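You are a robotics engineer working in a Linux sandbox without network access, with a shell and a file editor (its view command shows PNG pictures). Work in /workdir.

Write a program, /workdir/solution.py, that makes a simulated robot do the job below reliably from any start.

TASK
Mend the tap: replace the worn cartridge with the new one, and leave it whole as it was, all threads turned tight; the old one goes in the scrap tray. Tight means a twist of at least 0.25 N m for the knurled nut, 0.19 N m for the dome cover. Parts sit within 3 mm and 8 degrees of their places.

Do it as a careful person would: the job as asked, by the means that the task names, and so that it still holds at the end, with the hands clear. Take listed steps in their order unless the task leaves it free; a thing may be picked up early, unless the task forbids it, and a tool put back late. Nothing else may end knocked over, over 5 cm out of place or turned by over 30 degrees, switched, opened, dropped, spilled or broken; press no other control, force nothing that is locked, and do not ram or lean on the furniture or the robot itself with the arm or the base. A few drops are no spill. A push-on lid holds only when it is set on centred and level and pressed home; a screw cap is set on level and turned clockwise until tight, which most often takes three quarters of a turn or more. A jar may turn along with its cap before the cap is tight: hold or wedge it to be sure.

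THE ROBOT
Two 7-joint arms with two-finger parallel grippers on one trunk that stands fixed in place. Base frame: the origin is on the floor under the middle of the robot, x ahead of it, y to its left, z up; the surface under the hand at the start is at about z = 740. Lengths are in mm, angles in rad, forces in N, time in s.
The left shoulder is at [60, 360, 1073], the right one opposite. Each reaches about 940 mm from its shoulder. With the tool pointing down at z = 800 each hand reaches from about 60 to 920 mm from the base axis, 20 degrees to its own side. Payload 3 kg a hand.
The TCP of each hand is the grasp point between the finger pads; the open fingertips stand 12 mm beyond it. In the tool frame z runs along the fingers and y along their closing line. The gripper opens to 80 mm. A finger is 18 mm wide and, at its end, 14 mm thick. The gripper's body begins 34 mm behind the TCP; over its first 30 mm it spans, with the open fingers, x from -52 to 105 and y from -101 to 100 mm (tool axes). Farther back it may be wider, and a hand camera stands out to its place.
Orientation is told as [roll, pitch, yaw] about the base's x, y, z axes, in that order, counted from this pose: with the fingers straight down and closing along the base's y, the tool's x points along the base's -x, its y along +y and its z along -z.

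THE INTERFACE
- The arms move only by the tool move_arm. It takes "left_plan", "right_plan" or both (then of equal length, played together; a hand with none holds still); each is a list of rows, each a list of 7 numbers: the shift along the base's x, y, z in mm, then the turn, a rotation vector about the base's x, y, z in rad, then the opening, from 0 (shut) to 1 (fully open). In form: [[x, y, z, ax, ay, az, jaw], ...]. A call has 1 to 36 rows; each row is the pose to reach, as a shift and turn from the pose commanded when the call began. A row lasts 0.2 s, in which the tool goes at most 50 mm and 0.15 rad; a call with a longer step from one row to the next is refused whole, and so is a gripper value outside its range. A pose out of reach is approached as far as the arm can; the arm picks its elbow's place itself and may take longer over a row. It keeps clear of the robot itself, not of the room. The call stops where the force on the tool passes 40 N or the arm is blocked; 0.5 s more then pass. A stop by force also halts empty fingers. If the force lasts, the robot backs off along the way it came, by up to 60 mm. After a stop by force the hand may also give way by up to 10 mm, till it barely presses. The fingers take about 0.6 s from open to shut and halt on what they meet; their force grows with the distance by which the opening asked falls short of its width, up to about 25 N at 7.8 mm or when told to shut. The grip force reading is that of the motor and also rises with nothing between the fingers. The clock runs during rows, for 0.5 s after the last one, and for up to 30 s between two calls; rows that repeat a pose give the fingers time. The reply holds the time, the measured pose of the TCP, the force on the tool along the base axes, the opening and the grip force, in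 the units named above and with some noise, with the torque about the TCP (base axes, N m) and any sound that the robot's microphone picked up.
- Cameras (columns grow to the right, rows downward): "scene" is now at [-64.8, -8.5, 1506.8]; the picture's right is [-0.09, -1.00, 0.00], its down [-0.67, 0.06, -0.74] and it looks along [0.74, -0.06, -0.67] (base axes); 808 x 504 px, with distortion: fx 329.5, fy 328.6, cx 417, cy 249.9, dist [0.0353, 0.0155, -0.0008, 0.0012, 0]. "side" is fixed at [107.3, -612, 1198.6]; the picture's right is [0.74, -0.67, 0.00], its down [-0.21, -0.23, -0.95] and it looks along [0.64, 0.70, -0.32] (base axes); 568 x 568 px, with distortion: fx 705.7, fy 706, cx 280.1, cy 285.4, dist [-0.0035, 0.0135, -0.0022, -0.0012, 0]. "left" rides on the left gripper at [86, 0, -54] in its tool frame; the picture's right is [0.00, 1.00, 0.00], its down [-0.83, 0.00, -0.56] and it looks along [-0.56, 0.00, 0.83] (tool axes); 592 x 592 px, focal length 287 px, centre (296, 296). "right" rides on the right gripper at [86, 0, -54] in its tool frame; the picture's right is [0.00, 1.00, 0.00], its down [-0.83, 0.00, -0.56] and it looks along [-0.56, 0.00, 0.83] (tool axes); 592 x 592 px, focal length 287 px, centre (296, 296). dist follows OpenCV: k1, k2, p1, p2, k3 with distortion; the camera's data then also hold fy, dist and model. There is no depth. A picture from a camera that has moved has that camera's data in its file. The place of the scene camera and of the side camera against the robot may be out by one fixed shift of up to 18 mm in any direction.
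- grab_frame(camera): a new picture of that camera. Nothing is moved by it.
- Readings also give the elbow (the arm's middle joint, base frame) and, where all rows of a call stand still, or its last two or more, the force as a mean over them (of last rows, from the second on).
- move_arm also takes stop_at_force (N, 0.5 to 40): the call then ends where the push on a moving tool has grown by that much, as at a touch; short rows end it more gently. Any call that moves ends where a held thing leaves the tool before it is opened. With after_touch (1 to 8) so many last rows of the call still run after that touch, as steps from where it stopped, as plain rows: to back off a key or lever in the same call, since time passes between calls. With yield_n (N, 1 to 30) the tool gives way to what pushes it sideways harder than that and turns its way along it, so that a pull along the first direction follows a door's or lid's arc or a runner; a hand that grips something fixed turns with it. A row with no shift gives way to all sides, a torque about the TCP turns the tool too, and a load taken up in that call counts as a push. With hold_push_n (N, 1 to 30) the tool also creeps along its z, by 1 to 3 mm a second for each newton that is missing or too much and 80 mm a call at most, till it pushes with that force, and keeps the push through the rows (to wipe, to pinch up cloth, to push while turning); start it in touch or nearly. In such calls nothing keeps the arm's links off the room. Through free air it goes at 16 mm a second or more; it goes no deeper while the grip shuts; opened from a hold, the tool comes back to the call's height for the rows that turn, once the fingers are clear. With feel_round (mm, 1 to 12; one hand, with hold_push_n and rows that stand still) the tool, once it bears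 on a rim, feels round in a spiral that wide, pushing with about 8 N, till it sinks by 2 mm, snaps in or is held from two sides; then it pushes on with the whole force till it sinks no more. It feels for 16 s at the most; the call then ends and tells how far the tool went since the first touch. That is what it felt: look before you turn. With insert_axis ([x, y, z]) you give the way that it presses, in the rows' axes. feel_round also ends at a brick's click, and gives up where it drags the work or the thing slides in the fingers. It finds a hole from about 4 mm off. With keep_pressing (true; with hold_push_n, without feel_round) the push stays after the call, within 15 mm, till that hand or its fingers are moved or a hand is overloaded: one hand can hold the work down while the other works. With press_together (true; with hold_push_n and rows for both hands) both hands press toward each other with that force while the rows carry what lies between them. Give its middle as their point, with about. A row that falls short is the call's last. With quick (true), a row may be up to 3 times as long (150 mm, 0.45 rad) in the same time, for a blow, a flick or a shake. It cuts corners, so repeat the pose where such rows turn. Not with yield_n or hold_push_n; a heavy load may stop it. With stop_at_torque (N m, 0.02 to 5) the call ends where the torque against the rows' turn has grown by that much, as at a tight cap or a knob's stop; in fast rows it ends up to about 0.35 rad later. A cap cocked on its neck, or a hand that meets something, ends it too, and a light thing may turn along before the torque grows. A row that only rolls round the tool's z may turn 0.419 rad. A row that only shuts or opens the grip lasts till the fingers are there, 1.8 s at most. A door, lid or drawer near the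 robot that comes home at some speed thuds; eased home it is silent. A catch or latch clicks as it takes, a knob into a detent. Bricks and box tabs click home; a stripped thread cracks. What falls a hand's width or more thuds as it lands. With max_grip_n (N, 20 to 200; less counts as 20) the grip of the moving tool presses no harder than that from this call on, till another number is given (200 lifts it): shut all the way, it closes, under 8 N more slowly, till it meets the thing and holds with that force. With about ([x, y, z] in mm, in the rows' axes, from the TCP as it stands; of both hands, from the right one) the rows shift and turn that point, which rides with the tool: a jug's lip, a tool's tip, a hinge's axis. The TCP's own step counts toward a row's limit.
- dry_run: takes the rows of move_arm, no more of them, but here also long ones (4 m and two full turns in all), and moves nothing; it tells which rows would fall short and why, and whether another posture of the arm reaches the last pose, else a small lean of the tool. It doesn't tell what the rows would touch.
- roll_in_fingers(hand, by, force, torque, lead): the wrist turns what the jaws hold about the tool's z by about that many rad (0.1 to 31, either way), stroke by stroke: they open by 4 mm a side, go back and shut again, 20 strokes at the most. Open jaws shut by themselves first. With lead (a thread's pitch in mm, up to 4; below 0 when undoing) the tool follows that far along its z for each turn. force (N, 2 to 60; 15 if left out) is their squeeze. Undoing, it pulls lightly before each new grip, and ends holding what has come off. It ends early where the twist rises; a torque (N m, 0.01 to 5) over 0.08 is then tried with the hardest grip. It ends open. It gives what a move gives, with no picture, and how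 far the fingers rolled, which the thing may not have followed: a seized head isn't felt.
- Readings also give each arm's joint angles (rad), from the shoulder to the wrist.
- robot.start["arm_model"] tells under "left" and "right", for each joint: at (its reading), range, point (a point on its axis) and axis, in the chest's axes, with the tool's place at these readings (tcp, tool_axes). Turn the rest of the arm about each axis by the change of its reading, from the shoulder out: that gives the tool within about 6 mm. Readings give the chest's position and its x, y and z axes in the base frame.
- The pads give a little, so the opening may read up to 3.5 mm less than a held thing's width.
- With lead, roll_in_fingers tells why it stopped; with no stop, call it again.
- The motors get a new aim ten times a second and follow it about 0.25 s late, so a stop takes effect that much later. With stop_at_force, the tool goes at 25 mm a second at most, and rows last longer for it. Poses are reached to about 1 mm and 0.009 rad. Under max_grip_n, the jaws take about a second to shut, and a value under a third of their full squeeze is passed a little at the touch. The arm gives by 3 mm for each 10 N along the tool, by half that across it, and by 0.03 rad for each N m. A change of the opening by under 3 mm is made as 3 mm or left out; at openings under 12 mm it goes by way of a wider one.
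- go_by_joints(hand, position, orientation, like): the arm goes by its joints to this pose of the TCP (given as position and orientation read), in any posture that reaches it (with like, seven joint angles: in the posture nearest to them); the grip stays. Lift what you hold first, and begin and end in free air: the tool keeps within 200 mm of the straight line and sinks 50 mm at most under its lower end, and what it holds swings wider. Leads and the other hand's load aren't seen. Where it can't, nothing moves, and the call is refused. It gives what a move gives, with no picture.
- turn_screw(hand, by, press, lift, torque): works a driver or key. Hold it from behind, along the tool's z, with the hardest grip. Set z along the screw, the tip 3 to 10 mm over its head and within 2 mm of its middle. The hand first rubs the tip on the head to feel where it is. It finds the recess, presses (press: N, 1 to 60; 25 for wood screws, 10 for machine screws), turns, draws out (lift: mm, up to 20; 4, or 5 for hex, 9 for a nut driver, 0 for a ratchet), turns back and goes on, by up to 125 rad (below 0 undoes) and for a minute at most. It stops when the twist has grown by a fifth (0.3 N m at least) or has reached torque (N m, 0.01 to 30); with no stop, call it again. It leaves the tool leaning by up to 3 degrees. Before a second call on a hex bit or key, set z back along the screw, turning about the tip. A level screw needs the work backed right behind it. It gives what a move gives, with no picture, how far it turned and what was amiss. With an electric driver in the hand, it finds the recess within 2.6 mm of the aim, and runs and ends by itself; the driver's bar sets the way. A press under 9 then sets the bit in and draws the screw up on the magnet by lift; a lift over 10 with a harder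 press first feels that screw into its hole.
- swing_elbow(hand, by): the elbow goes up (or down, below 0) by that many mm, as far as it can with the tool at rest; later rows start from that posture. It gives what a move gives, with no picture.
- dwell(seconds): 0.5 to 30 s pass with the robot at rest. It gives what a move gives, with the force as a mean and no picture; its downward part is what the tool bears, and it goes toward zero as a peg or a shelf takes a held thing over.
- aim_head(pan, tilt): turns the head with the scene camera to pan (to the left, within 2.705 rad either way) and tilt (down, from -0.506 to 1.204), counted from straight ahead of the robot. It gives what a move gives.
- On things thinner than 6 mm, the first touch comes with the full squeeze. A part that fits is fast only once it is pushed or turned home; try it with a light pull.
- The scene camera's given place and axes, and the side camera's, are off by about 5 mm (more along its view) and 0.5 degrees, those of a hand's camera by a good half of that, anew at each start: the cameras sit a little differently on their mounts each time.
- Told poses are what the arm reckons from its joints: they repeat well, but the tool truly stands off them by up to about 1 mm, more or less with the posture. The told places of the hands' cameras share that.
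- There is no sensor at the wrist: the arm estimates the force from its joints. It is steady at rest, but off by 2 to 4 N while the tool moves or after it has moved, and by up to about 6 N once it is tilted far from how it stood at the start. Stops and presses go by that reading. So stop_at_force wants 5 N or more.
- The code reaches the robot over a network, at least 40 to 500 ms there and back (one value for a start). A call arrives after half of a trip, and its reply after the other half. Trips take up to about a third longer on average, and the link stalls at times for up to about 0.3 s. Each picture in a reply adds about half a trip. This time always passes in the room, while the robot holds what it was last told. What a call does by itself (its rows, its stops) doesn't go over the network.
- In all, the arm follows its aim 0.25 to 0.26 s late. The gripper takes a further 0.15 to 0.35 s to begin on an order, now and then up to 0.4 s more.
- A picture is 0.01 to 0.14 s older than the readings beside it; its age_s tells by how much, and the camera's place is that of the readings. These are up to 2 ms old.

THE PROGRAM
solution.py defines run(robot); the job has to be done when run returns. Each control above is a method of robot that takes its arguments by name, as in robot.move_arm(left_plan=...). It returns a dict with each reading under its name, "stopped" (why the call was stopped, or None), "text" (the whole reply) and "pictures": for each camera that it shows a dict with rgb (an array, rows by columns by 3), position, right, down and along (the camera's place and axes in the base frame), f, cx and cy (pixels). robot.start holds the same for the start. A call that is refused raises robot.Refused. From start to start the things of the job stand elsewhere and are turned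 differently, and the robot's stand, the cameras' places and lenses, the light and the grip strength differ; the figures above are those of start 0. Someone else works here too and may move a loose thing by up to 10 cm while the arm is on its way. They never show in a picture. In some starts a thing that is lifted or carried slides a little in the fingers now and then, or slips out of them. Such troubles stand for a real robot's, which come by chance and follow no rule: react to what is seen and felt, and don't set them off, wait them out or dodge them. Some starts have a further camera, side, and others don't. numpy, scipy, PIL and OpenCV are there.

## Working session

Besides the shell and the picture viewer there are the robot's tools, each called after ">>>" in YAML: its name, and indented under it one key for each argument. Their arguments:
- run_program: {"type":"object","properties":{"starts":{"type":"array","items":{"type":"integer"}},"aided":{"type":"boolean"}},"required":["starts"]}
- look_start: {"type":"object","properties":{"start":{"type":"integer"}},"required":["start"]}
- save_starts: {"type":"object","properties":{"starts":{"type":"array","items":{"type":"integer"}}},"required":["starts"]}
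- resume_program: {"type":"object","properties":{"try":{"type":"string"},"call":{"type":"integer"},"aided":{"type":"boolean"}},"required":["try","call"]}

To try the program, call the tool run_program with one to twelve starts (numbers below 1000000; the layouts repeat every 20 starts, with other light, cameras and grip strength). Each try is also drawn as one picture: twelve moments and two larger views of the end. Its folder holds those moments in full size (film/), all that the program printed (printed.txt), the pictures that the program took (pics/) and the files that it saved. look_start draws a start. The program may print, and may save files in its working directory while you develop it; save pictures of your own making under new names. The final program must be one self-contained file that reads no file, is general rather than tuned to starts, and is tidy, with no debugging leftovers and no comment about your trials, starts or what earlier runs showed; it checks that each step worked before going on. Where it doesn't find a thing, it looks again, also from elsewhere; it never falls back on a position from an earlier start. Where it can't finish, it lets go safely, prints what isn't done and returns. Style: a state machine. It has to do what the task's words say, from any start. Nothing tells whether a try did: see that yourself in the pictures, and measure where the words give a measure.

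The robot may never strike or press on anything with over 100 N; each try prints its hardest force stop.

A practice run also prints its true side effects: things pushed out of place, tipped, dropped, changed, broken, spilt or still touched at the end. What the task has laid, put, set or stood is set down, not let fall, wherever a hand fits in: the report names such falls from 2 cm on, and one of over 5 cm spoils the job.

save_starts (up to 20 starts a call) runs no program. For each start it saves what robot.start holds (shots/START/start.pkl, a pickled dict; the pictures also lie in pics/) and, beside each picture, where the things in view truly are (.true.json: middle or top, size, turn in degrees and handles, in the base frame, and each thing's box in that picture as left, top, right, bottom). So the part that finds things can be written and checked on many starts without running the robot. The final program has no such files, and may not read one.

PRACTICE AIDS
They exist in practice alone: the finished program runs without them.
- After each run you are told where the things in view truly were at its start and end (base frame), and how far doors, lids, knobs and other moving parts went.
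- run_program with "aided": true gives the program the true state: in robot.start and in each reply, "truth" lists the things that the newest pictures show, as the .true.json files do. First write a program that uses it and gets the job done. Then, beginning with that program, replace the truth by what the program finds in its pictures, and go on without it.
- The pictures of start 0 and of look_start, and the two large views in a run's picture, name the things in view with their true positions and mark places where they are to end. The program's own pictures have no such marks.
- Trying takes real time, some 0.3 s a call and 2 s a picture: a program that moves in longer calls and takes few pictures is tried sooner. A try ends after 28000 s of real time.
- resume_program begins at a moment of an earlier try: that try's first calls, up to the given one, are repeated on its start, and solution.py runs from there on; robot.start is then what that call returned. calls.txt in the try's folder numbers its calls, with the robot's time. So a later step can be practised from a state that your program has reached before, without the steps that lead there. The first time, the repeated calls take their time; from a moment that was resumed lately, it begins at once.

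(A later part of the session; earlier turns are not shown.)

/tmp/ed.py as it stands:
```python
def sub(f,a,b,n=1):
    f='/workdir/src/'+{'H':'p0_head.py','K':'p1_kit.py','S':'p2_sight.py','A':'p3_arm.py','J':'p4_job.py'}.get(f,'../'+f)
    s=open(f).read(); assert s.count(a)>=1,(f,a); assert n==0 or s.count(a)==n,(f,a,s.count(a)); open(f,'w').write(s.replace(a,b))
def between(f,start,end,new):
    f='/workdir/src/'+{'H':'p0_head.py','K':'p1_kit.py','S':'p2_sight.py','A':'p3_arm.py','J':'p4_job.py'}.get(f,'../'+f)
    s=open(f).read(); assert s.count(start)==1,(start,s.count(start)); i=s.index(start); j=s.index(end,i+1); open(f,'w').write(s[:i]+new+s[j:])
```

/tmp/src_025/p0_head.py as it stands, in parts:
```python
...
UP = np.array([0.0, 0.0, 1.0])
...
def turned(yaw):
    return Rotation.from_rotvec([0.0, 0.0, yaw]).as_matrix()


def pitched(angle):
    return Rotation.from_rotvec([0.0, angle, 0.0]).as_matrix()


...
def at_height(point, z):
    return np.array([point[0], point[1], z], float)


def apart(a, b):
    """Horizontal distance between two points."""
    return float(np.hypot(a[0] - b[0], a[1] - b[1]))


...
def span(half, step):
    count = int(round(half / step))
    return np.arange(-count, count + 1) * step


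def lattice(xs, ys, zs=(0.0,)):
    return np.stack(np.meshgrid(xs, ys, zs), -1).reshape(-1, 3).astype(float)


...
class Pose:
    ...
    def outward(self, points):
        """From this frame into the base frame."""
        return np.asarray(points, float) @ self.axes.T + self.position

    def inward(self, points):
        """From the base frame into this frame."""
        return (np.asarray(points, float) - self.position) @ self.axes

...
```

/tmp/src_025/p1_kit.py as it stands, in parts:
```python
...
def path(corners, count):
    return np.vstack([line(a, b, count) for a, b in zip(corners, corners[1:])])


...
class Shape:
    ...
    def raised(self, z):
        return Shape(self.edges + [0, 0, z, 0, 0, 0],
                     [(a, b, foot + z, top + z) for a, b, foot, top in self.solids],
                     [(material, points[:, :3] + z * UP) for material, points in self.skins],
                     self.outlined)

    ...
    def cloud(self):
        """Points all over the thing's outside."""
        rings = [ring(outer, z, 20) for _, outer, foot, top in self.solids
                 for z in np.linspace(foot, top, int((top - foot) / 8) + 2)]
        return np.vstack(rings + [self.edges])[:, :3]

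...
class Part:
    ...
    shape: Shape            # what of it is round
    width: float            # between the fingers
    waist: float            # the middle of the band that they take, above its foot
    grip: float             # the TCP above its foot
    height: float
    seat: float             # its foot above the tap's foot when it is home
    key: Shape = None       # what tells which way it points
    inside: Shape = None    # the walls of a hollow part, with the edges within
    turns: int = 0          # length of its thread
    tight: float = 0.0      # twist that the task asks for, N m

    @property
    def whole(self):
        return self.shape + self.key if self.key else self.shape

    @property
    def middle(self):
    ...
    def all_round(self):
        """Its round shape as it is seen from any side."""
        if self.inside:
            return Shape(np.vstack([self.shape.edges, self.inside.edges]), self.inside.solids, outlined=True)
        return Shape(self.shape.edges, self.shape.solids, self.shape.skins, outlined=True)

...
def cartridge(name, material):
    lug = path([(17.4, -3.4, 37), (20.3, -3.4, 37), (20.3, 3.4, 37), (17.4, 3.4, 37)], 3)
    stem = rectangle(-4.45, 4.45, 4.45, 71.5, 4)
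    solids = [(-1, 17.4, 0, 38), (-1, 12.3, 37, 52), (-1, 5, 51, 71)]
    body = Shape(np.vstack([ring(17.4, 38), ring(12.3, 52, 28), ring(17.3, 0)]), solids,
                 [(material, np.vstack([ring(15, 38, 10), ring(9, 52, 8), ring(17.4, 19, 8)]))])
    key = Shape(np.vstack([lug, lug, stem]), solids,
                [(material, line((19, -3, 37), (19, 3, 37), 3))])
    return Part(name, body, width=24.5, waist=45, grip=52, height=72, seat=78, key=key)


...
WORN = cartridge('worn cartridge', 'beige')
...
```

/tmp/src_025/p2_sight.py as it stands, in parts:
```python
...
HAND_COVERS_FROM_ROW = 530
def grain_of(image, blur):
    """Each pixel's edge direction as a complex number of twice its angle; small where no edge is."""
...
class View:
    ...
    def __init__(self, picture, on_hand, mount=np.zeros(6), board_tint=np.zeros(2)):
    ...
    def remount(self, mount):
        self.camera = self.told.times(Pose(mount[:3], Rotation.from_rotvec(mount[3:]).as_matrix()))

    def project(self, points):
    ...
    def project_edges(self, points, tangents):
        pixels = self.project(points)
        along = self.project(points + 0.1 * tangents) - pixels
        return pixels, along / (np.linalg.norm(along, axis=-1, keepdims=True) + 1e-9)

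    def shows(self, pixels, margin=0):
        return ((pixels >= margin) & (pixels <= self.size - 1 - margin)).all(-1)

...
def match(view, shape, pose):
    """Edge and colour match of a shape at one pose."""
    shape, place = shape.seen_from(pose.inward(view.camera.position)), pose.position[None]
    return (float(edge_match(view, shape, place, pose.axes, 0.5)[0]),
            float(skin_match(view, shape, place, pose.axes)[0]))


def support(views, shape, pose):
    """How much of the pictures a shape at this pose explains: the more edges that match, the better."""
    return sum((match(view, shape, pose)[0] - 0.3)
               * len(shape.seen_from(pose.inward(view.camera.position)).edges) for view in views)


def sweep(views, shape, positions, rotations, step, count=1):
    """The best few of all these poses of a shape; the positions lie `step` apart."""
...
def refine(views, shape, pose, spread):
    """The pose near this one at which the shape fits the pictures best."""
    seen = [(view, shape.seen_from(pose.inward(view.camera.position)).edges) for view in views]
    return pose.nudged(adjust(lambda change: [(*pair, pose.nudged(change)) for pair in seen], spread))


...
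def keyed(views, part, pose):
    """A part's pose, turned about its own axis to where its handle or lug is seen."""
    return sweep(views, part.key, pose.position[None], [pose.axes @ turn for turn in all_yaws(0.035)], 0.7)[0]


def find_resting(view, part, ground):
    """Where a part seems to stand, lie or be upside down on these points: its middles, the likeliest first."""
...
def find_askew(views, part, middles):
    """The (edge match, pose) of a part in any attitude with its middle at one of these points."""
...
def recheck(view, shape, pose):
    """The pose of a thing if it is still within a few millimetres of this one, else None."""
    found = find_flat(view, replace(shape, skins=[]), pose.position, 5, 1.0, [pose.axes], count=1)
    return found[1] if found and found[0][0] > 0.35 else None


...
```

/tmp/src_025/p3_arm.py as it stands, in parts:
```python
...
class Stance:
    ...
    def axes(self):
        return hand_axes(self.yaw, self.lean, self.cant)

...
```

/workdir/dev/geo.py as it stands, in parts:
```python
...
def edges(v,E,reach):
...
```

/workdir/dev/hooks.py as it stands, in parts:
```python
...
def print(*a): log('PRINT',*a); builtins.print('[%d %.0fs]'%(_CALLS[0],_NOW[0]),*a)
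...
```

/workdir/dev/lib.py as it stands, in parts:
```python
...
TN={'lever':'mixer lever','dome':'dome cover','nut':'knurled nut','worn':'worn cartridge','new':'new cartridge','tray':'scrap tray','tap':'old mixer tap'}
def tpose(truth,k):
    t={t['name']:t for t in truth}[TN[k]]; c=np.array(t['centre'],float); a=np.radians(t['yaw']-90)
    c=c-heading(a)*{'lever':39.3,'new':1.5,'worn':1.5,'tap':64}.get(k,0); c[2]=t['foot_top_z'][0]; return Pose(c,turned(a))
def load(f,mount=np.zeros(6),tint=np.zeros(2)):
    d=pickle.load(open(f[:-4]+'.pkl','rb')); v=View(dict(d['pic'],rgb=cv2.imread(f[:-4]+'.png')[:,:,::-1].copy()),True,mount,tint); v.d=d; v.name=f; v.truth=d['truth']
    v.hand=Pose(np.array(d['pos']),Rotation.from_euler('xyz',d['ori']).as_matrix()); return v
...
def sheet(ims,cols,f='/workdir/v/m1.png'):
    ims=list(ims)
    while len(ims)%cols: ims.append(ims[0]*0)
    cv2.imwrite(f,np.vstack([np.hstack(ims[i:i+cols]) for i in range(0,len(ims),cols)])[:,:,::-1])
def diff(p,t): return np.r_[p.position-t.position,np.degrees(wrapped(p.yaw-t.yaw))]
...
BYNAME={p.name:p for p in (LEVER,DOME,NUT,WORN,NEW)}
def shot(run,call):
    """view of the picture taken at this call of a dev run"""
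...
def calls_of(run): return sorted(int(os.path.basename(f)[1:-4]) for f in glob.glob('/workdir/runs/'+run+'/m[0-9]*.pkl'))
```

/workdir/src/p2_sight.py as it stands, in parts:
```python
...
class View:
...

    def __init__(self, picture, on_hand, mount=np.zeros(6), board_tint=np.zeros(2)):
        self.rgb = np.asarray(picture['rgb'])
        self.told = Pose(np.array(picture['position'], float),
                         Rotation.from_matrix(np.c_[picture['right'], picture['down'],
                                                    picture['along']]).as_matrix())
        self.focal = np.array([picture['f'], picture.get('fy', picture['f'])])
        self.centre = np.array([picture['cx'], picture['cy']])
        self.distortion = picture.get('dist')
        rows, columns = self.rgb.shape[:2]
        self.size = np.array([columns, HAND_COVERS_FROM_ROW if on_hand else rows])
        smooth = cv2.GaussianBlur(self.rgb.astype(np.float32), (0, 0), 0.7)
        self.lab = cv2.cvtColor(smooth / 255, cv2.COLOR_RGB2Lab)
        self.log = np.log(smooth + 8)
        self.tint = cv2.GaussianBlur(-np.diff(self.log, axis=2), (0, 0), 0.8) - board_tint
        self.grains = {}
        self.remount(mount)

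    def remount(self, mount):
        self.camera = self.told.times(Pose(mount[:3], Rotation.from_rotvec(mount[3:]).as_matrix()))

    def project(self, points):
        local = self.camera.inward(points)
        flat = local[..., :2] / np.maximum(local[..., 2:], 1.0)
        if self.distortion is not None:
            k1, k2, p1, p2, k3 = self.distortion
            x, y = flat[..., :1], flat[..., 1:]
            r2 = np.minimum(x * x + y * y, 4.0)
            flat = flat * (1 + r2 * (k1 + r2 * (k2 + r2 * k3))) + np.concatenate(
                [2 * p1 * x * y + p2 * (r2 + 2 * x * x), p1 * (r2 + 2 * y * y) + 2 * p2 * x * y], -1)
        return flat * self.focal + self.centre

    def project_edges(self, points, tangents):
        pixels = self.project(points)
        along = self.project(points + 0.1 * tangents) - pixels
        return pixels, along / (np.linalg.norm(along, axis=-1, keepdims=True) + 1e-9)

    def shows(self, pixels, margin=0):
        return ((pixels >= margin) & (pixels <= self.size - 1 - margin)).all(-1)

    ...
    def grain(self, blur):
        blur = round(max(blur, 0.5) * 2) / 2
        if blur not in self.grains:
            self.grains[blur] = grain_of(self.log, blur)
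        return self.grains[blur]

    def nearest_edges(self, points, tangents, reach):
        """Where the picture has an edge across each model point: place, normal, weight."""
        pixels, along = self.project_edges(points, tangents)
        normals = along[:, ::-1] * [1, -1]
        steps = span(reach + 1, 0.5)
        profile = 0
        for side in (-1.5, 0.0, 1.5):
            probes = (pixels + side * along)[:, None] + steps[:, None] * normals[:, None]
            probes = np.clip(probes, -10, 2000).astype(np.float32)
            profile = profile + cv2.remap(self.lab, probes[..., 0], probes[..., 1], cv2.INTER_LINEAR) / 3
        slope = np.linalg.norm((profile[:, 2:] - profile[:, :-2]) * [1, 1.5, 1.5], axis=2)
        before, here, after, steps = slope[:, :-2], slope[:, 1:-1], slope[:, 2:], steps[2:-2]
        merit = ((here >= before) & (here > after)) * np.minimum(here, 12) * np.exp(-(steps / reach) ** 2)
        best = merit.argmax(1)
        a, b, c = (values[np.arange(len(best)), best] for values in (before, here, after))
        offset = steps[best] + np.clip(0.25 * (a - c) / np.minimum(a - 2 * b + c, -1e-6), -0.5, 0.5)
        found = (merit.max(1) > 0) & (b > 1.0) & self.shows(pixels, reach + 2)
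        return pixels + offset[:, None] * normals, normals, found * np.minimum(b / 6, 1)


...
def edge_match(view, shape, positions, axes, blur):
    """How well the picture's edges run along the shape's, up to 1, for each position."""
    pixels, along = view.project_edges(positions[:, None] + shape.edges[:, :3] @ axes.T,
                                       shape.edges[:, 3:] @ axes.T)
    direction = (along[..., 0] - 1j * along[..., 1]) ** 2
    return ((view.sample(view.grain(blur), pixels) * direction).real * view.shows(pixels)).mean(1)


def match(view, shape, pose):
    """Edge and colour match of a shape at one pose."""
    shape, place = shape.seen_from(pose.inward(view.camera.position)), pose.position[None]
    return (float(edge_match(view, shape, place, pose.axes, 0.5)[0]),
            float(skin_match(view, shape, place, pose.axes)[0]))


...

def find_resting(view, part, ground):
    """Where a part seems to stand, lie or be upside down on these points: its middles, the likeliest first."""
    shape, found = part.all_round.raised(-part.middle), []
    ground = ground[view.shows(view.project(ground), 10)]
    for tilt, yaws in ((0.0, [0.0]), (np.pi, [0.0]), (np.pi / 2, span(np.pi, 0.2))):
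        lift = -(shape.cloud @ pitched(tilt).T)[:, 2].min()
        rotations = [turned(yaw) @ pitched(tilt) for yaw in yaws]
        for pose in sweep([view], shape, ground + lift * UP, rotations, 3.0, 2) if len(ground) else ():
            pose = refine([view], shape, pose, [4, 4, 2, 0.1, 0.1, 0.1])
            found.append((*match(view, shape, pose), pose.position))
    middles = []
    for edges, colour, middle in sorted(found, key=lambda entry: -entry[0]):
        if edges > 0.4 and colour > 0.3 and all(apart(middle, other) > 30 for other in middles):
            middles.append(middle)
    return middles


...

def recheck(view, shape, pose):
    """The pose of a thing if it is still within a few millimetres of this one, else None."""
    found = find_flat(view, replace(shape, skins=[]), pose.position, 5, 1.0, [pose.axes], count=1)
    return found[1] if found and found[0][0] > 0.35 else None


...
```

```bash
cd /workdir && cat > /tmp/t1.py <<'E'
exec(open('/workdir/dev/lib.py').read())
ims=[]
for run,c in (('025_start17',256),('025_start17',265),('025_start8',362),('025_start8',409),('025_start12',256),('025_start3',293)):
    cs=calls_of(run); c=min(cs,key=lambda x:abs(x-c)); v=shot(run,c); im=v.rgb.copy(); cv2.putText(im,'%s %d'%(run,c),(3,14),0,0.5,(255,255,0),1); ims.append(im)
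sheet(ims,3)
E
python /tmp/t1.py
```

```text
(no output)
```

View /workdir/v/m1.png

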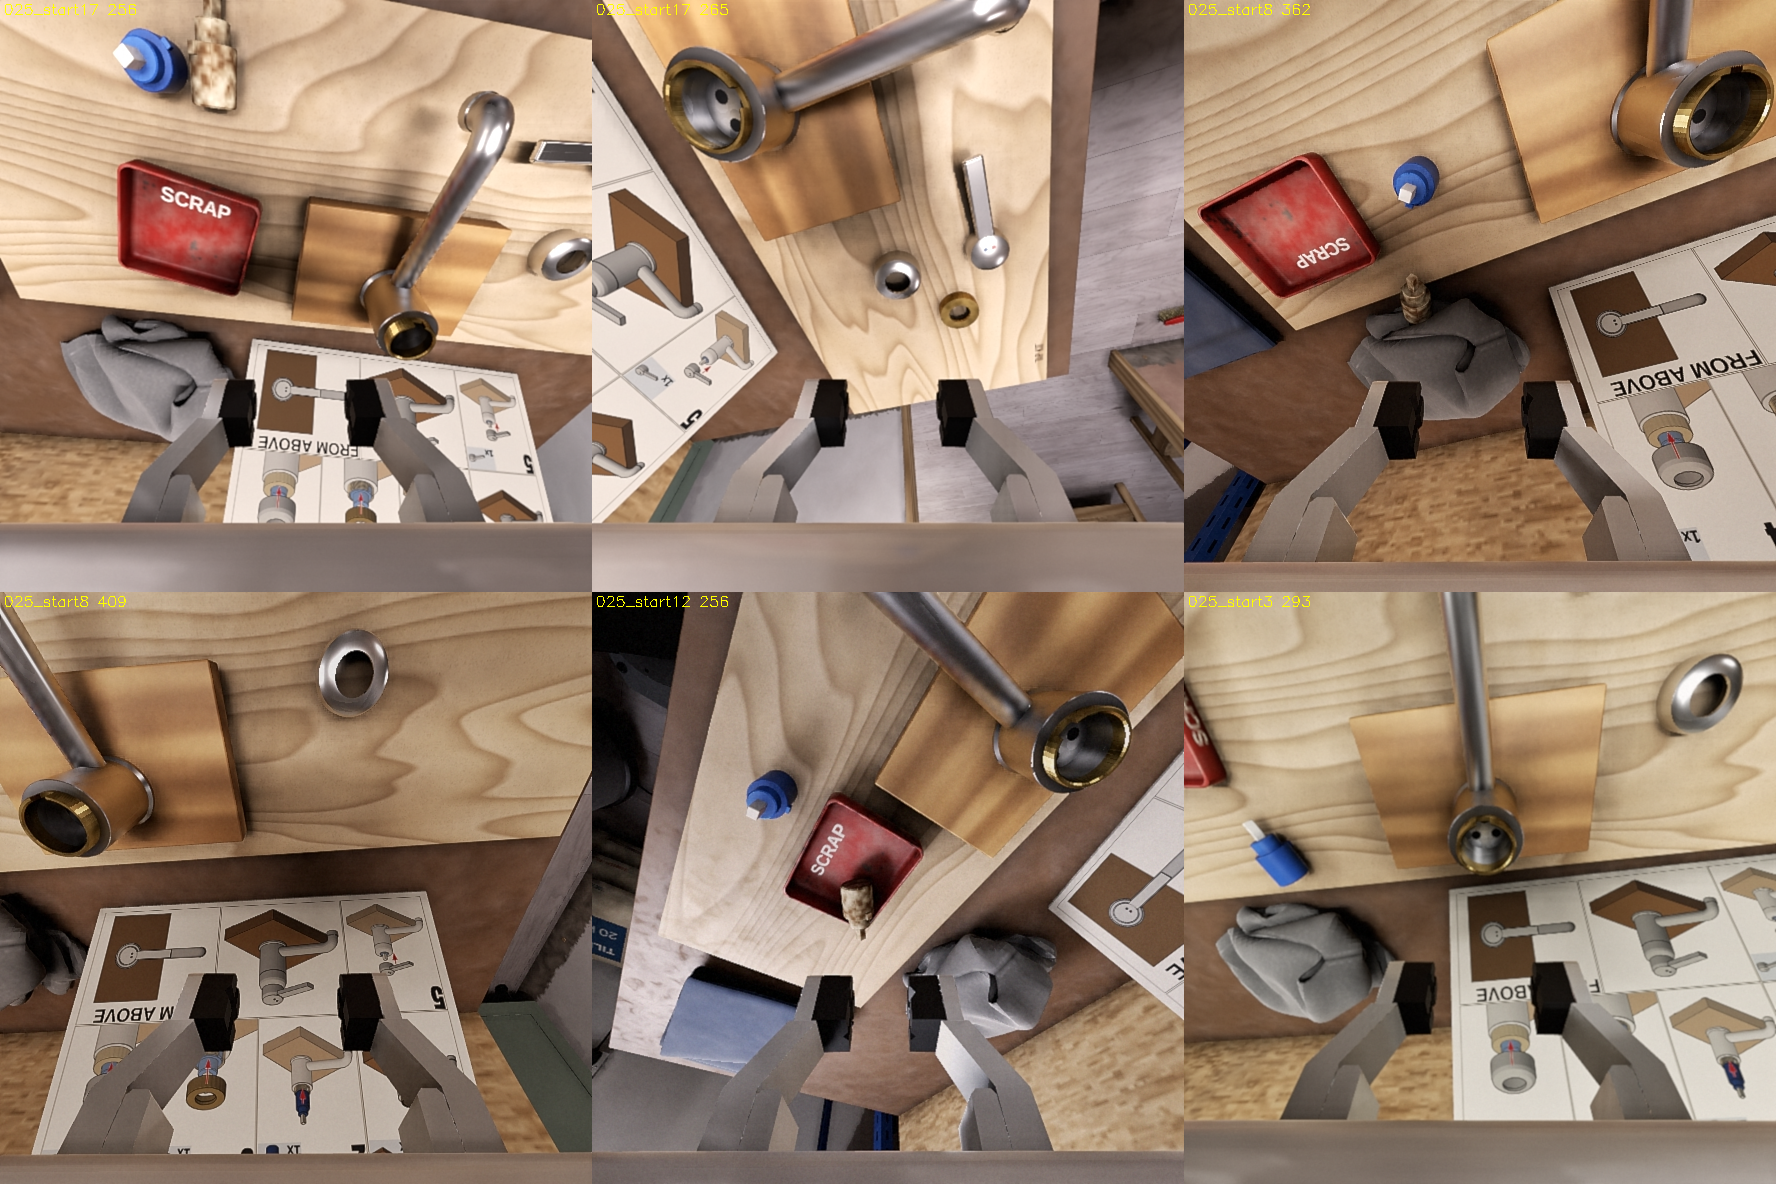

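```bash
cd /workdir && grep -H "left the tool\|slid" runs/01[5-9]_*/log.txt runs/02[0-5]_*/log.txt 2>/dev/null | grep -v PRINT | sed -e 's#runs/##; s#/log.txt:##' | sed -e "s/F \[.*op/op/" | cut -c1-260 | head -40; grep -H "PRINT.*slid" runs/0*/log.txt | cut -c1-150
```

```text
015_start7 347  540.7    move l 7 [  0.    0.  173.2] 0.00  -> [641.8, 374.9, 880.1] [0.0, -0.001, -0.396] opped in row 5 (left hand): the held thing left the tool; the commanded pose is now the measured one']
015_start7 367  559.4    move l 7 [  0.    0.  173.3] 0.00  -> [640.7, 375.9, 874.9] [0.0, -0.003, -0.403] opped in row 4 (left hand): the held thing left the tool; the commanded pose is now the measured one']
017_start15 124  169.8    move l 8 [ 0.   0.  39.6] 0.00 {'stop_at_force': 12} -> [640.6, 46.9, 924.1] [0.001, -0.003, -0.087] opped in row 8 (left hand): the held thing left the tool; the commanded pose is now the measured one']
017_start19 182  256.7    move l 8 [ 0.   0.  36.4] 0.00 {'stop_at_force': 12} -> [688.6, 94.3, 915.2] [-0.002, -0.003, 0.019] opped in row 7 (left hand): the held thing left the tool; the commanded pose is now the measured one']
017_start5 471  621.7    move l 10 [-158.9  280.9    0. ] -0.00  -> [531.0, 375.6, 971.1] [0.002, -0.002, -0.398] opped in row 10 (left hand): the held thing left the tool; the commanded pose is now the measured one']
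017_start5 643  885.0    move l 9 [ 0.  0. 44.] 0.00 {'stop_at_force': 12} -> [688.9, 94.5, 926.8] [0.002, 0.0, -0.403] opped in row 9 (left hand): the held thing left the tool; the commanded pose is now the measured one']
019_start12 128  200.0    move l 8 [ 0.   0.  39.3] 0.00 {'stop_at_force': 11} -> [640.2, 194.5, 905.6] [-0.002, -0.001, 0.129] opped in row 5 (left hand): the held thing left the tool; the commanded pose is now the measured one']
019_start12 909 1825.6    move l 23 [ 19.9   5.5 -20. ] 2.69  -> [435.9, 463.7, 977.6] [-0.002, -0.003, -1.419] opped in row 13 (left hand): the held thing left the tool; the commanded pose is now the measured one']
019_start121433 2974.0    move l 7 [  0.    0.  153.8] 0.00  -> [422.4, 442.8, 945.7] [-0.002, -0.002, -0.339] opped in row 6 (left hand): the held thing left the tool; the commanded pose is now the measured one']
019_start5  80  123.3    move l 20 [-140.8  199.4    0. ] 2.01  -> [655.1, 143.9, 952.4] [0.002, -0.269, -1.946] opped in row 5 (left hand): the held thing left the tool; the commanded pose is now the measured one']
025_start12 361  725.8    move l 3 [ 0.  0. 12.] 0.00 {'stop_at_force': 11} -> [517.0, 451.0, 780.3] [0.0, 0.0, -1.203] opped in row 3 (left hand): the held thing left the tool; the commanded pose is now the measured one']
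025_start13 333  513.6    move l 7 [  0.    0.  174.4] 0.00  -> [524.1, 306.4, 854.8] [-0.003, 0.004, -0.003] opped in row 4 (left hand): the held thing left the tool; the commanded pose is now the measured one']
runs/025_start12/log.txt: 394  803.3 PRINT SEAT: the knurled nut has slid in the fingers
```

```bash
cd /workdir && cat > /tmp/e1.py <<'E'
exec(open('/tmp/ed.py').read())
between('S','''    def __init__(self, picture, on_hand''','''    def remount(self, mount):''','''    def __init__(self, picture, on_hand, mount=np.zeros(6), board_tint=np.zeros(2)):
        self.told = Pose(np.array(picture['position'], float),
                         Rotation.from_matrix(np.c_[picture['right'], picture['down'],
                                                    picture['along']]).as_matrix())
        self.focal = np.array([picture['f'], picture.get('fy', picture['f'])], np.float32)
        self.centre = np.array([picture['cx'], picture['cy']], np.float32)
        self.rgb = np.ascontiguousarray(picture['rgb'][:HAND_COVERS_FROM_ROW if on_hand else None])
        if picture.get('dist') is not None:
            lens = np.r_[np.c_[np.diag(self.focal), self.centre], [UP]]
            self.rgb = cv2.undistort(self.rgb, lens, np.array(picture['dist'], float))
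        self.size = np.array(self.rgb.shape[1::-1])
        smooth = cv2.GaussianBlur(self.rgb.astype(np.float32), (0, 0), 0.7)
        self.lab = cv2.cvtColor(smooth / 255, cv2.COLOR_RGB2Lab)
        self.log = np.log(smooth + 8)
        self.tint = cv2.GaussianBlur(-np.diff(self.log, axis=2), (0, 0), 0.8) - board_tint
        self.grains = {}
        self.remount(mount)

''')
between('S','''        flat = local[..., :2] / np.maximum''','''    def project_edges''','''        return local[..., :2] / np.maximum(local[..., 2:], 1.0) * self.focal + self.centre

''')
between('S','''    def project_edges''','''    def shows(''','')
sub('S','''        pixels, along = self.project_edges(points, tangents)
        normals''','''        pixels = self.project(points)
        along = self.project(points + 0.1 * tangents) - pixels
        along /= np.linalg.norm(along, axis=1, keepdims=True) + 1e-9
        normals''')
sub('S','''            self.grains[blur] = grain_of(self.log, blur)''','''            grain = grain_of(self.log, blur)
            self.grains[blur] = np.dstack([grain.real, grain.imag]).astype(np.float32)''')
between('S','''    pixels, along = view.project_edges(positions''','''def match(view''','''    if not len(shape.edges):
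        return np.zeros(len(positions))
    turn = axes.T @ view.camera.axes
    origins, offsets, tangents = (np.float32(vectors.T) for vectors in (
        view.camera.inward(positions), shape.edges[:, :3] @ turn, shape.edges[:, 3:] @ turn))
    points = origins[:, :, None] + offsets[:, None]
    x, y = points[:2] / np.maximum(points[2], 1)
    dx, dy = tangents[0] - x * tangents[2], tangents[1] - y * tangents[2]
    grain = cv2.remap(view.grain(blur), x * view.focal[0] + view.centre[0], y * view.focal[1] + view.centre[1],
                      cv2.INTER_NEAREST)
    return ((grain[..., 0] * (dx * dx - dy * dy) + grain[..., 1] * 2 * dx * dy) / (dx * dx + dy * dy + 1e-9)).mean(1)


''')
E
cat > /tmp/t2.py <<'E'
exec(open('/workdir/dev/lib.py').read())
vs=[shot('025_start12',c) for c in (318,321)]
t=time.time(); q,p=find_askew(vs,WORN,np.array([616,-41,760.])+lattice(span(15,3),span(15,3),np.arange(0,33,3))); print(q,p.position,p.axes[:,2],time.time()-t)
v=shot('025_start12',256); t=time.time(); print(find_resting(v,WORN,np.array([600,0,752.])+lattice(span(190,3),span(190,3))),time.time()-t)
E
python /tmp/t2.py; python /tmp/e1.py; python /tmp/t2.py
```

```text
0.6572119764936035 [595.76 -12.34 772.51] [ 0.56 -0.81  0.18] 14.054419994354248
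[] 15.070133209228516
0.657181590795517 [595.76 -12.33 772.51] [ 0.56 -0.81  0.18] 6.3011462688446045
[] 4.502201557159424/workdir/src/p2_sight.py:122: RuntimeWarning: Mean of empty slice.
  return ((view.sample(view.grain(blur), pixels) * direction).real * view.shows(pixels)).mean(1)
numpy/_core/_methods.py:136: RuntimeWarning: invalid value encountered in divide
  ret = um.true_divide(
```

```bash
cd /workdir && cat > /tmp/t2.py <<'E'
exec(open('/workdir/dev/lib.py').read())
import cProfile,pstats
vs=[shot('025_start12',c) for c in (318,321)]
v=shot('025_start12',256)
def f():
    q,p=find_askew(vs,WORN,np.array([616,-41,760.])+lattice(span(15,3),span(15,3),np.arange(0,33,3)))
    print(find_resting(v,WORN,np.array([600,0,752.])+lattice(span(190,3),span(190,3))))
cProfile.run('f()','/tmp/prof'); pstats.Stats('/tmp/prof').sort_stats('tottime').print_stats(10)
E
python /tmp/t2.py | grep -v "^$" | cut -c1-150 | tail -14
```

```text
         727166 function calls (727154 primitive calls) in 11.045 seconds
   Ordered by: internal time
   List reduced from 181 to 10 due to restriction <10>
   ncalls  tottime  percall  cumtime  percall filename:lineno(function)
     2911    5.207    0.002    6.004    0.002 /workdir/src/p2_sight.py:109(edge_match)
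     5944    1.349    0.000    1.544    0.000 /workdir/src/p1_kit.py:51(visible)
     2269    0.535    0.000    0.746    0.000 /workdir/src/p2_sight.py:55(sample)
     3174    0.518    0.000    0.518    0.000 {remap}
    38207    0.508    0.000    0.508    0.000 {method 'reduce' of 'numpy.ufunc' objects}
     3620    0.507    0.000    0.815    0.000 /workdir/src/p2_sight.py:48(project)
     9297    0.345    0.000    0.349    0.000 /workdir/src/p0_head.py:88(inward)
     2911    0.271    0.000    2.456    0.001 /workdir/src/p2_sight.py:102(skin_match)
       12    0.179    0.015   10.636    0.886 /workdir/src/p2_sight.py:137(sweep)
```

```bash
cd /workdir && cat > dev/cases.py <<'E'
exec(open('/workdir/dev/lib.py').read())
import re
KEY={'lever':'lever','dome cover':'dome','knurled nut':'nut','worn cartridge':'worn','new cartridge':'new'}
def truth_of(v,part): return {t['name']:t for t in v.truth or []}.get(TN[KEY[part.name]])
def known(v,part,memory):
    """other upright parts by truth"""
    out=[]
    for p in BYNAME.values():
        t=memory.get(TN[KEY[p.name]])
        if p is not part and p not in v.stack and t and t['tilt']<3 and t['foot_top_z'][0]<790: out.append((p,tpose([t],KEY[p.name])))
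    return out
def collect():
    wide,pairs=[],[]
    for run in sorted(os.listdir('/workdir/runs')):
        if not os.path.exists('/workdir/runs/%s/log.txt'%run) or run<'019' or not calls_of(run): continue
        state=None; pics=[]; mem={}
        for l in open('/workdir/runs/%s/log.txt'%run):
            w=l.split()
            if len(w)<3 or not w[0].isdigit(): continue
            if w[2]=='STATE': state=w[3]
            if w[2]=='picture':
                c=int(w[0]); m=pickle.load(open('/workdir/runs/%s/m%03d.pkl'%(run,c),'rb'))
                for t in m['truth'] or []: mem[t['name']]=t
                pics.append(c)
                if state=='CHECK_PLACE' and m['part'] and m['cam']!='scene':
                    t={t['name']:t for t in m['truth'] or []}.get(TN[KEY[m['part']]])
                    if t and t['tilt']>8 and t['foot_top_z'][0]<800: wide.append((run,c,dict(mem)))
            if w[2]=='ASKEW': pairs.append((run,pics[-2:],dict(mem)))
    return wide,pairs
if __name__=='__main__':
    wide,pairs=collect(); pickle.dump((wide,pairs),open('/tmp/cases.pkl','wb')); print(len(wide),len(pairs))
    print(Counter(r for r,_,_ in wide)); print(Counter(r for r,_,_ in pairs))
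E
python dev/cases.py; python - <<'E'
import pickle
w,p=pickle.load(open('/tmp/cases.pkl','rb')); print(w[-1][2]['worn cartridge'])
E
```

```text
145 130
Counter({'025_start8': 56, '019_start5': 35, '025_start12': 22, '025_start17': 14, '025_start3': 8, '019_start12': 5, '025_start16': 3, '025_start6': 2})
Counter({'025_start18': 29, '025_start8': 22, '025_start14': 14, '025_start17': 14, '019_start5': 9, '025_start12': 9, '025_start3': 9, '025_start11': 7, '025_start0': 4, '025_start1': 4, '025_start13': 3, '025_start16': 3, '019_start12': 2, '025_start6': 1})
{'name': 'worn cartridge', 'centre': [681.0, -112.0, 770.0], 'size': [35.0, 38.0, 72.0], 'yaw': -85.0, 'tilt': 68, 'foot_top_z': [733.0, 806.0]}
```

```bash
cd /workdir && cat > /tmp/e2.py <<'E'
exec(open('/tmp/ed.py').read())
sub('S','''        self.grains = {}
        self.remount(mount)
''','''        self.grains, self.unexplained = {}, np.ones(self.rgb.shape[:2], np.uint8)
        self.remount(mount)
''')
sub('S','''            grain = grain_of(self.log, blur)
''','''            grain = grain_of(self.log, blur) * self.unexplained
''')
sub('S','''    def nearest_edges(self''','''    def pass_over(self, points):
        """Blot out a thing that is known to be there, so that nothing else is matched to it."""
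        pixels = self.project(points)
        if self.shows(pixels, -100).all():
            cv2.fillConvexPoly(self.unexplained, cv2.convexHull(np.int32(np.rint(pixels))), 0)
            self.grains.clear()

    def nearest_edges(self''')
between('S','def find_resting(','def recheck(','''def attitudes(part, step):
    """Tilt by tilt, the rotations that a fallen part may have."""
    for tilt in np.linspace(0, part.most_tilt, 1 + round(part.most_tilt / step)):
        count = 1 + int(2 * np.pi * np.sin(tilt) / step)
        yield [turned(yaw) @ pitched(tilt) for yaw in np.linspace(0, 2 * np.pi, count, endpoint=False)]


def find_resting(view, part, ground):
    """Where a part seems to rest on these points, in any attitude: its middles, the likeliest first."""
    shape, found = part.all_round.raised(-part.middle), []
    ground = ground[view.shows(view.project(ground), 10)]
    for rotations in attitudes(part, np.pi / 10) if len(ground) else ():
        lift = -(shape.cloud @ rotations[0].T)[:, 2].min()
        for pose in sweep([view], shape, ground + lift * UP, rotations, 3.0, 3):
            pose = refine([view], shape, pose, [4, 4, 2, 0.15, 0.15, 0.15])
            edges, colour = match(view, shape, pose)
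            if edges > 0.33 and colour > 0.3:
                found.append((support([view], shape, pose), pose.position))
    middles = []
    for _, middle in sorted(found, key=lambda entry: -entry[0]):
        if all(apart(middle, other) > 30 for other in middles):
            middles.append(middle)
    return middles


def find_askew(views, part, middles):
    """The (match, pose) of a part in any attitude with its middle at one of these points."""
    shape, found = part.all_round.raised(-part.middle), []
    tilts = list(attitudes(part, 0.19))
    for first in range(0, len(tilts), 3):
        for pose in sweep(views, shape, middles, sum(tilts[first:first + 3], []), 3.0, 2):
            found.append(refine(views, shape, pose, [3, 3, 3, 0.1, 0.1, 0.1]).along(-part.middle))
    shape = part.all_round
    if part.key:
        shape = shape + part.key
        found = [refine(views, shape, keyed(views, part, pose), [1, 1, 1, 0.1, 0.1, 0.1]) for pose in found]
    pose = max(found, key=lambda pose: support(views, shape, pose))
    return np.mean([match(view, shape, pose) for view in views], axis=0), pose


''')
sub('K','''    turns: int = 0 ''','''    most_tilt: float = np.pi    # at which it can come to rest
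    turns: int = 0 ''')
sub('K','height=72, seat=78, key=key)','height=72, seat=78, key=key, most_tilt=0.6 * np.pi)')
E
python /tmp/e2.py; cat > /tmp/t3.py <<'E'
exec(open('/workdir/dev/cases.py').read().split("if __name__")[0])
cv2.setNumThreads(1)
wide,pairs=pickle.load(open('/tmp/cases.pkl','rb'))
k=int(sys.argv[1]); per=Counter(); sel=[]
for run,c,mem in wide:
    per[run]+=1
    if per[run]%({'025_start8':5,'019_start5':6,'025_start12':3,'025_start17':2}.get(run,1))==0: sel.append((run,c,mem))
for run,c,mem in sel[k::2]:
    v=shot(run,c); part=v.part; t=truth_of(v,part); mid=np.array(t['centre'])
    if not v.shows(v.project(mid),15): continue
    for p,pose in known(v,part,mem): v.pass_over(pose.outward(p.whole.cloud))
    point=at_height(v.hand.position,752); 
    if abs(point-mid)[:2].max()>170: point=at_height(mid+np.clip(point-mid,-170,170),752)
    g=point+lattice(span(190,3),span(190,3)); x,y,_=v.tap.inward(g).T
    g[:,2]+=np.select([(abs(x-15)<70)&(abs(y)<100),(abs(x-70)<160)&(abs(y)<440)],[32,0],-12)
    t0=time.time(); ms=find_resting(v,part,g)
    d=[round(apart(m,mid)) for m in ms]
    print(run,c,part.name,'tilt',t['tilt'],'dist %.0f'%np.linalg.norm(v.camera.position-mid),'px',v.project(mid).round(),d[:6],'%.0fs'%(time.time()-t0),flush=True)
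E
(OMP_NUM_THREADS=1 python /tmp/t3.py 0 > /tmp/o0 2>&1 &  OMP_NUM_THREADS=1 python /tmp/t3.py 1 > /tmp/o1 2>&1; wait); sort /tmp/o0 /tmp/o1
```

```text
019_start12 1438 new cartridge tilt 90 dist 241 px [390.  59.] [9] 4s
019_start12 1441 new cartridge tilt 90 dist 287 px [362. 186.] [9] 4s
019_start12 1444 new cartridge tilt 90 dist 233 px [303.  88.] [8] 3s
019_start12 1447 new cartridge tilt 90 dist 239 px [289. 186.] [9] 3s
019_start12 1450 new cartridge tilt 90 dist 242 px [301. 203.] [8] 4s
019_start5 131 lever tilt 176 dist 312 px [307. 244.] [40, 88, 110, 28, 192, 167] 8s
019_start5 165 lever tilt 176 dist 248 px [280. 148.] [40, 194, 101, 251, 240, 6] 9s
019_start5 208 lever tilt 176 dist 292 px [315. 166.] [41, 193, 123, 65, 213, 119] 8s
019_start5 254 lever tilt 176 dist 247 px [304. 144.] [46, 180, 152, 155, 154, 247] 8s
025_start12 256 worn cartridge tilt 77 dist 338 px [267. 321.] [6, 143, 111, 219, 111] 10s
025_start12 265 worn cartridge tilt 77 dist 274 px [260. 241.] [4, 145, 117, 212, 109] 10s
025_start12 281 worn cartridge tilt 77 dist 288 px [498. 229.] [276, 165, 254] 10s
025_start12 290 worn cartridge tilt 77 dist 351 px [273. 336.] [7, 275, 246, 174, 215] 10s
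025_start12 300 worn cartridge tilt 77 dist 275 px [263. 243.] [4, 194, 137, 134, 110, 109] 10s
025_start12 309 worn cartridge tilt 77 dist 318 px [273. 355.] [13, 62, 118, 261] 9s
025_start12 318 worn cartridge tilt 77 dist 230 px [299. 205.] [163, 265] 8s
025_start16 77 lever tilt 176 dist 308 px [226. 234.] [41, 63, 150, 278, 121, 169] 7s
025_start16 80 lever tilt 176 dist 254 px [337. 220.] [40, 102, 193, 119, 140, 134] 7s
025_start16 83 lever tilt 176 dist 251 px [258. 211.] [41, 192, 112, 106, 187, 241] 6s
025_start17 247 worn cartridge tilt 90 dist 409 px [245. 396.] [15, 364, 244, 327, 212, 312] 9s
025_start17 272 worn cartridge tilt 90 dist 500 px [249. 441.] [68, 246, 212, 104, 25, 351] 12s
025_start17 288 worn cartridge tilt 90 dist 515 px [409. 437.] [122, 189, 170, 72, 221] 13s
025_start17 307 worn cartridge tilt 90 dist 502 px [330. 443.] [167, 209, 197, 63, 128, 253] 13s
025_start17 325 worn cartridge tilt 90 dist 481 px [391. 427.] [182, 214, 79, 183, 316, 116] 12s
025_start17 344 worn cartridge tilt 90 dist 502 px [326. 444.] [163, 105, 208, 120, 126, 64] 13s
025_start3 277 new cartridge tilt 90 dist 367 px [453. 334.] [9] 4s
025_start3 280 new cartridge tilt 90 dist 348 px [ 47. 248.] [10] 3s
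025_start3 287 new cartridge tilt 90 dist 368 px [453. 334.] [9, 34] 4s
025_start3 290 new cartridge tilt 90 dist 348 px [ 50. 250.] [10] 3s
025_start3 293 new cartridge tilt 90 dist 386 px [ 90. 258.] [10] 4s
025_start3 296 new cartridge tilt 90 dist 355 px [204. 295.] [8] 3s
025_start3 300 new cartridge tilt 90 dist 248 px [301. 197.] [9] 4s
025_start3 304 new cartridge tilt 90 dist 249 px [300. 198.] [7] 3s
025_start6 359 dome cover tilt 152 dist 257 px [395. 107.] [274, 237, 68, 68, 217, 192] 15s
025_start6 362 dome cover tilt 152 dist 296 px [304. 291.] [81, 113, 37, 138, 55, 122] 14s
025_start8 152 dome cover tilt 90 dist 255 px [114. 133.] [202, 309, 315, 164, 51, 160] 15s
025_start8 168 dome cover tilt 90 dist 266 px [ 81. 127.] [209, 322, 308, 284, 252, 165] 14s
025_start8 187 dome cover tilt 90 dist 231 px [287. 197.] [179, 195, 120, 144, 67, 72] 16s
025_start8 205 dome cover tilt 90 dist 230 px [293. 190.] [144, 197, 126, 156, 63, 51] 12s
025_start8 366 worn cartridge tilt 68 dist 401 px [237. 357.] [10, 303, 381, 185] 10s
025_start8 382 worn cartridge tilt 68 dist 264 px [111. 109.] [18, 403] 11s
025_start8 420 worn cartridge tilt 68 dist 294 px [187. 286.] [98, 176, 65, 168, 115] 8s
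025_start8 474 worn cartridge tilt 68 dist 287 px [147. 111.] [222, 182, 255, 280] 10s
025_start8 492 worn cartridge tilt 68 dist 275 px [298.  29.] [162, 1, 349, 234, 288, 235] 9s
025_start8 508 worn cartridge tilt 68 dist 282 px [195. 268.] [122, 62, 112, 118] 10s
```

```bash
cd /workdir && cat > /tmp/t1.py <<'E'
exec(open('/workdir/dev/cases.py').read().split("if __name__")[0])
ims=[]
for run,c in (('025_start12',318),('025_start12',281),('025_start17',288),('025_start8',420),('025_start8',474),('025_start8',508),('025_start8',187),('025_start8',205),('025_start8',152),('025_start6',359),('025_start6',362),('025_start8',366)):
    v=shot(run,c); u=v.project(np.array(truth_of(v,v.part)['centre'])).round().astype(int)
    im=cv2.copyMakeBorder(v.rgb,70,70,70,70,0)[u[1]:u[1]+140,u[0]:u[0]+140]; im=cv2.resize(im,None,fx=2,fy=2,interpolation=cv2.INTER_CUBIC); cv2.putText(im,'%s %d'%(run[4:],c),(3,14),0,0.5,(255,255,0),1); ims.append(im)
sheet(ims,6)
E
python /tmp/t1.py
```

```text
(no output)
```

View /workdir/v/m1.png

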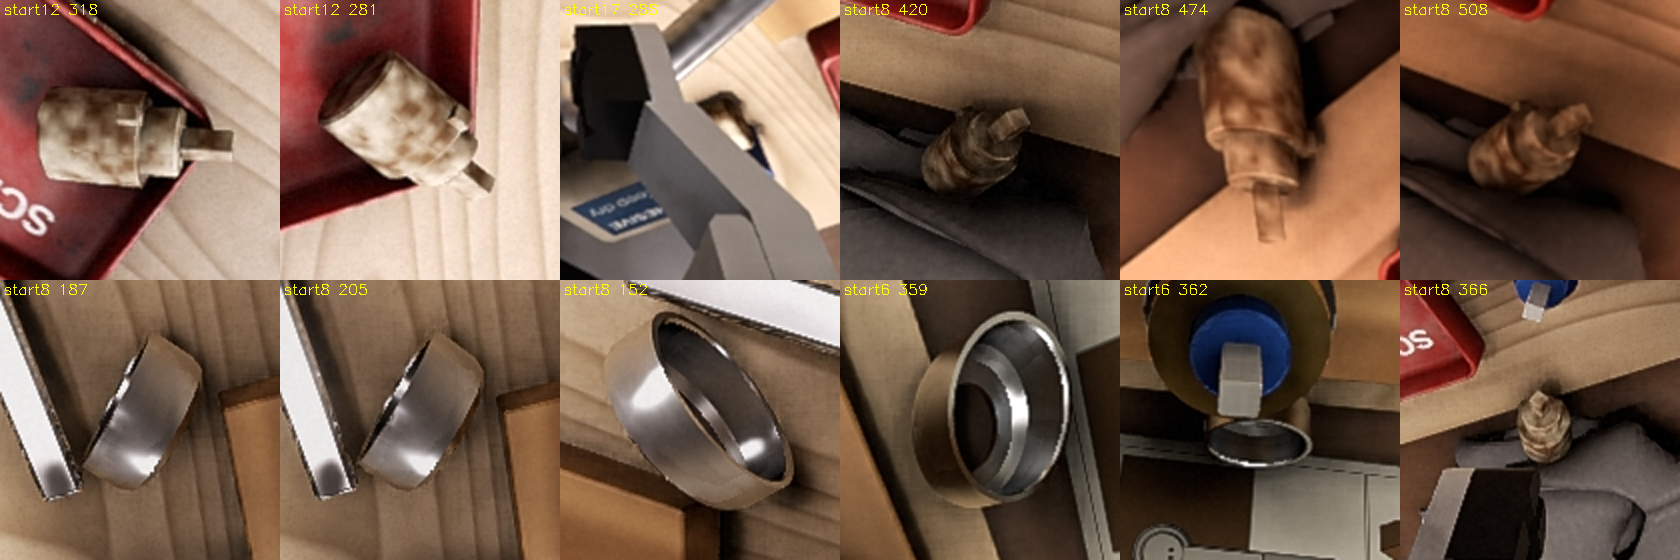

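```bash
cd /workdir && cat > /tmp/t4.py <<'E'
exec(open('/workdir/dev/cases.py').read().split("if __name__")[0])
cv2.setNumThreads(1)
wide,pairs=pickle.load(open('/tmp/cases.pkl','rb'))
M={(r,c):m for r,c,m in wide}
cases=[('025_start12',318),('025_start12',281),('025_start8',420),('025_start8',474),('025_start8',508),('025_start8',187),('025_start8',205),('025_start8',152),('025_start8',168),('025_start6',359)]
for run,c in cases[int(sys.argv[1])::2]:
    v=shot(run,c); part=v.part; t=truth_of(v,part); mid=np.array(t['centre'])
    for p,pose in known(v,part,M[run,c]): v.pass_over(pose.outward(p.whole.cloud))
    point=at_height(v.hand.position,752); 
    if abs(point-mid)[:2].max()>170: point=at_height(mid+np.clip(point-mid,-170,170),752)
    for step,skins in ((3,0),(4.5,0)):
        g=point+lattice(span(190,step),span(190,step)); x,y,_=v.tap.inward(g).T
        g[:,2]+=np.select([(abs(x-15)<70)&(abs(y)<100),(abs(x-70)<160)&(abs(y)<440)],[32,0],-12)
        g=g[v.shows(v.project(g),10)]
        shape=part.all_round.raised(-part.middle); t0=time.time(); res=[]; 
        bare=replace(shape,skins=[])
        for i,rotations in enumerate(attitudes(part,np.pi/10)):
            lift=-(shape.cloud@rotations[0].T)[:,2].min()
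            for k,pose in enumerate(sweep([v],bare,g+lift*UP,rotations,step,12)):
                q=refine([v],shape,pose,[4,4,4,.2,.2,.2]); res.append((support([v],shape,q),*match(v,shape,q),apart(q.position,mid),i,k))
        res.sort(reverse=True); tr=[(j,np.round(r,2).tolist()) for j,r in enumerate(res) if r[3]<20][:2]
        print(run[4:],c,part.name[:4],step,'true',tr,'false',[np.round(r[:3],2).tolist() for r in res if r[3]>=20][:2],'%.0fs'%(time.time()-t0),flush=True)
E
(OMP_NUM_THREADS=1 python /tmp/t4.py 0 > /tmp/o0 2>&1 &  OMP_NUM_THREADS=1 python /tmp/t4.py 1 > /tmp/o1 2>&1; wait); sort /tmp/o0 /tmp/o1
```

```text
start12 281 worn 3 true [(0, [18.73, 0.5, 0.75, 9.72, 6.0, 6.0]), (40, [-1.71, 0.29, 0.24, 19.12, 4.0, 8.0])] false [[18.03, 0.44, 0.65], [16.69, 0.45, 0.72]] 9s
start12 281 worn 4.5 true [(0, [18.53, 0.51, 0.75, 5.05, 6.0, 10.0]), (22, [-0.13, 0.3, 0.24, 18.85, 4.0, 9.0])] false [[17.47, 0.44, 0.76], [17.18, 0.46, 0.62]] 4s
start12 318 worn 3 true [(0, [39.88, 0.58, 0.67, 6.86, 4.0, 1.0]), (20, [3.11, 0.33, 0.65, 10.77, 1.0, 3.0])] false [[16.44, 0.44, 0.29], [15.63, 0.41, 0.75]] 12s
start12 318 worn 4.5 true [(0, [53.34, 0.67, 0.81, 8.01, 4.0, 8.0]), (6, [9.29, 0.39, 0.71, 12.51, 2.0, 3.0])] false [[16.61, 0.42, 0.0], [13.01, 0.4, 1.0]] 6s
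start6 359 dome 3 true [(2, [85.5, 0.8, 1.0, 1.14, 8.0, 10.0]), (19, [39.4, 0.52, 1.0, 7.19, 9.0, 0.0])] false [[94.51, 0.78, 1.0], [88.81, 0.72, 1.0]] 17s
start6 359 dome 4.5 true [(8, [71.78, 0.73, 1.0, 1.92, 8.0, 8.0]), (27, [39.4, 0.52, 1.0, 7.19, 9.0, 1.0])] false [[99.28, 0.76, 1.0], [95.94, 0.74, 1.0]] 8s
start8 152 dome 3 true [(44, [17.72, 0.4, 1.0, 0.56, 10.0, 0.0]), (53, [13.16, 0.37, 1.0, 6.93, 9.0, 3.0])] false [[89.55, 0.71, 1.0], [82.9, 0.69, 1.0]] 17s
start8 152 dome 4.5 true [(29, [17.72, 0.4, 1.0, 0.56, 10.0, 1.0]), (31, [16.58, 0.39, 1.0, 4.08, 9.0, 0.0])] false [[82.9, 0.69, 1.0], [73.3, 0.63, 1.0]] 6s
start8 168 dome 3 true [(69, [2.88, 0.32, 1.0, 5.54, 9.0, 0.0]), (86, [-5.81, 0.26, 1.0, 15.32, 0.0, 1.0])] false [[80.51, 0.69, 1.0], [79.95, 0.67, 1.0]] 13s
start8 168 dome 4.5 true [(8, [58.58, 0.71, 1.0, 2.72, 5.0, 9.0]), (47, [19.29, 0.41, 1.0, 3.27, 9.0, 0.0])] false [[94.64, 0.73, 1.0], [83.63, 0.68, 1.0]] 6s
start8 187 dome 3 true [(73, [4.8, 0.34, 1.0, 1.78, 0.0, 8.0]), (80, [2.1, 0.31, 1.0, 6.81, 10.0, 2.0])] false [[76.56, 0.65, 1.0], [74.97, 0.64, 1.0]] 18s
start8 187 dome 4.5 true [(68, [5.07, 0.33, 1.0, 6.39, 10.0, 0.0]), (73, [2.47, 0.31, 1.0, 6.3, 9.0, 8.0])] false [[82.69, 0.68, 1.0], [77.86, 0.65, 1.0]] 8s
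start8 205 dome 3 true [(64, [6.73, 0.34, 1.0, 10.27, 1.0, 5.0]), (66, [6.21, 0.35, 1.0, 13.23, 0.0, 0.0])] false [[73.94, 0.64, 1.0], [71.58, 0.63, 1.0]] 17s
start8 205 dome 4.5 true [(56, [6.11, 0.35, 1.0, 14.18, 0.0, 6.0]), (72, [0.49, 0.3, 1.0, 13.58, 0.0, 7.0])] false [[75.36, 0.65, 1.0], [71.9, 0.63, 1.0]] 6s
start8 420 worn 3 true [(3, [14.94, 0.43, 0.76, 5.32, 4.0, 6.0]), (6, [13.96, 0.43, 0.83, 13.05, 3.0, 8.0])] false [[22.61, 0.57, 0.75], [16.13, 0.43, 0.84]] 12s
start8 420 worn 4.5 true [(10, [9.28, 0.39, 0.74, 13.19, 3.0, 7.0]), (73, [-11.45, 0.21, 0.67, 7.56, 1.0, 4.0])] false [[12.32, 0.41, 0.88], [11.44, 0.4, 0.84]] 5s
start8 474 worn 3 true [(61, [-4.62, 0.26, 0.89, 19.08, 2.0, 8.0]), (68, [-8.17, 0.23, 0.94, 13.0, 3.0, 8.0])] false [[26.29, 0.49, 0.67], [24.43, 0.47, 1.0]] 10s
start8 474 worn 4.5 true [(32, [2.72, 0.32, 0.89, 18.64, 6.0, 10.0]), (34, [2.43, 0.33, 0.81, 17.47, 1.0, 11.0])] false [[21.83, 0.45, 1.0], [19.0, 0.43, 1.0]] 5s
start8 508 worn 3 true [(6, [12.83, 0.42, 0.78, 5.07, 3.0, 10.0]), (29, [6.48, 0.36, 0.89, 11.56, 1.0, 7.0])] false [[24.39, 0.57, 0.75], [20.15, 0.53, 1.0]] 11s
start8 508 worn 4.5 true [(0, [31.62, 0.58, 0.83, 8.9, 4.0, 3.0]), (5, [12.83, 0.42, 0.78, 5.07, 3.0, 6.0])] false [[26.44, 0.59, 0.75], [20.11, 0.54, 1.0]] 5s
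```

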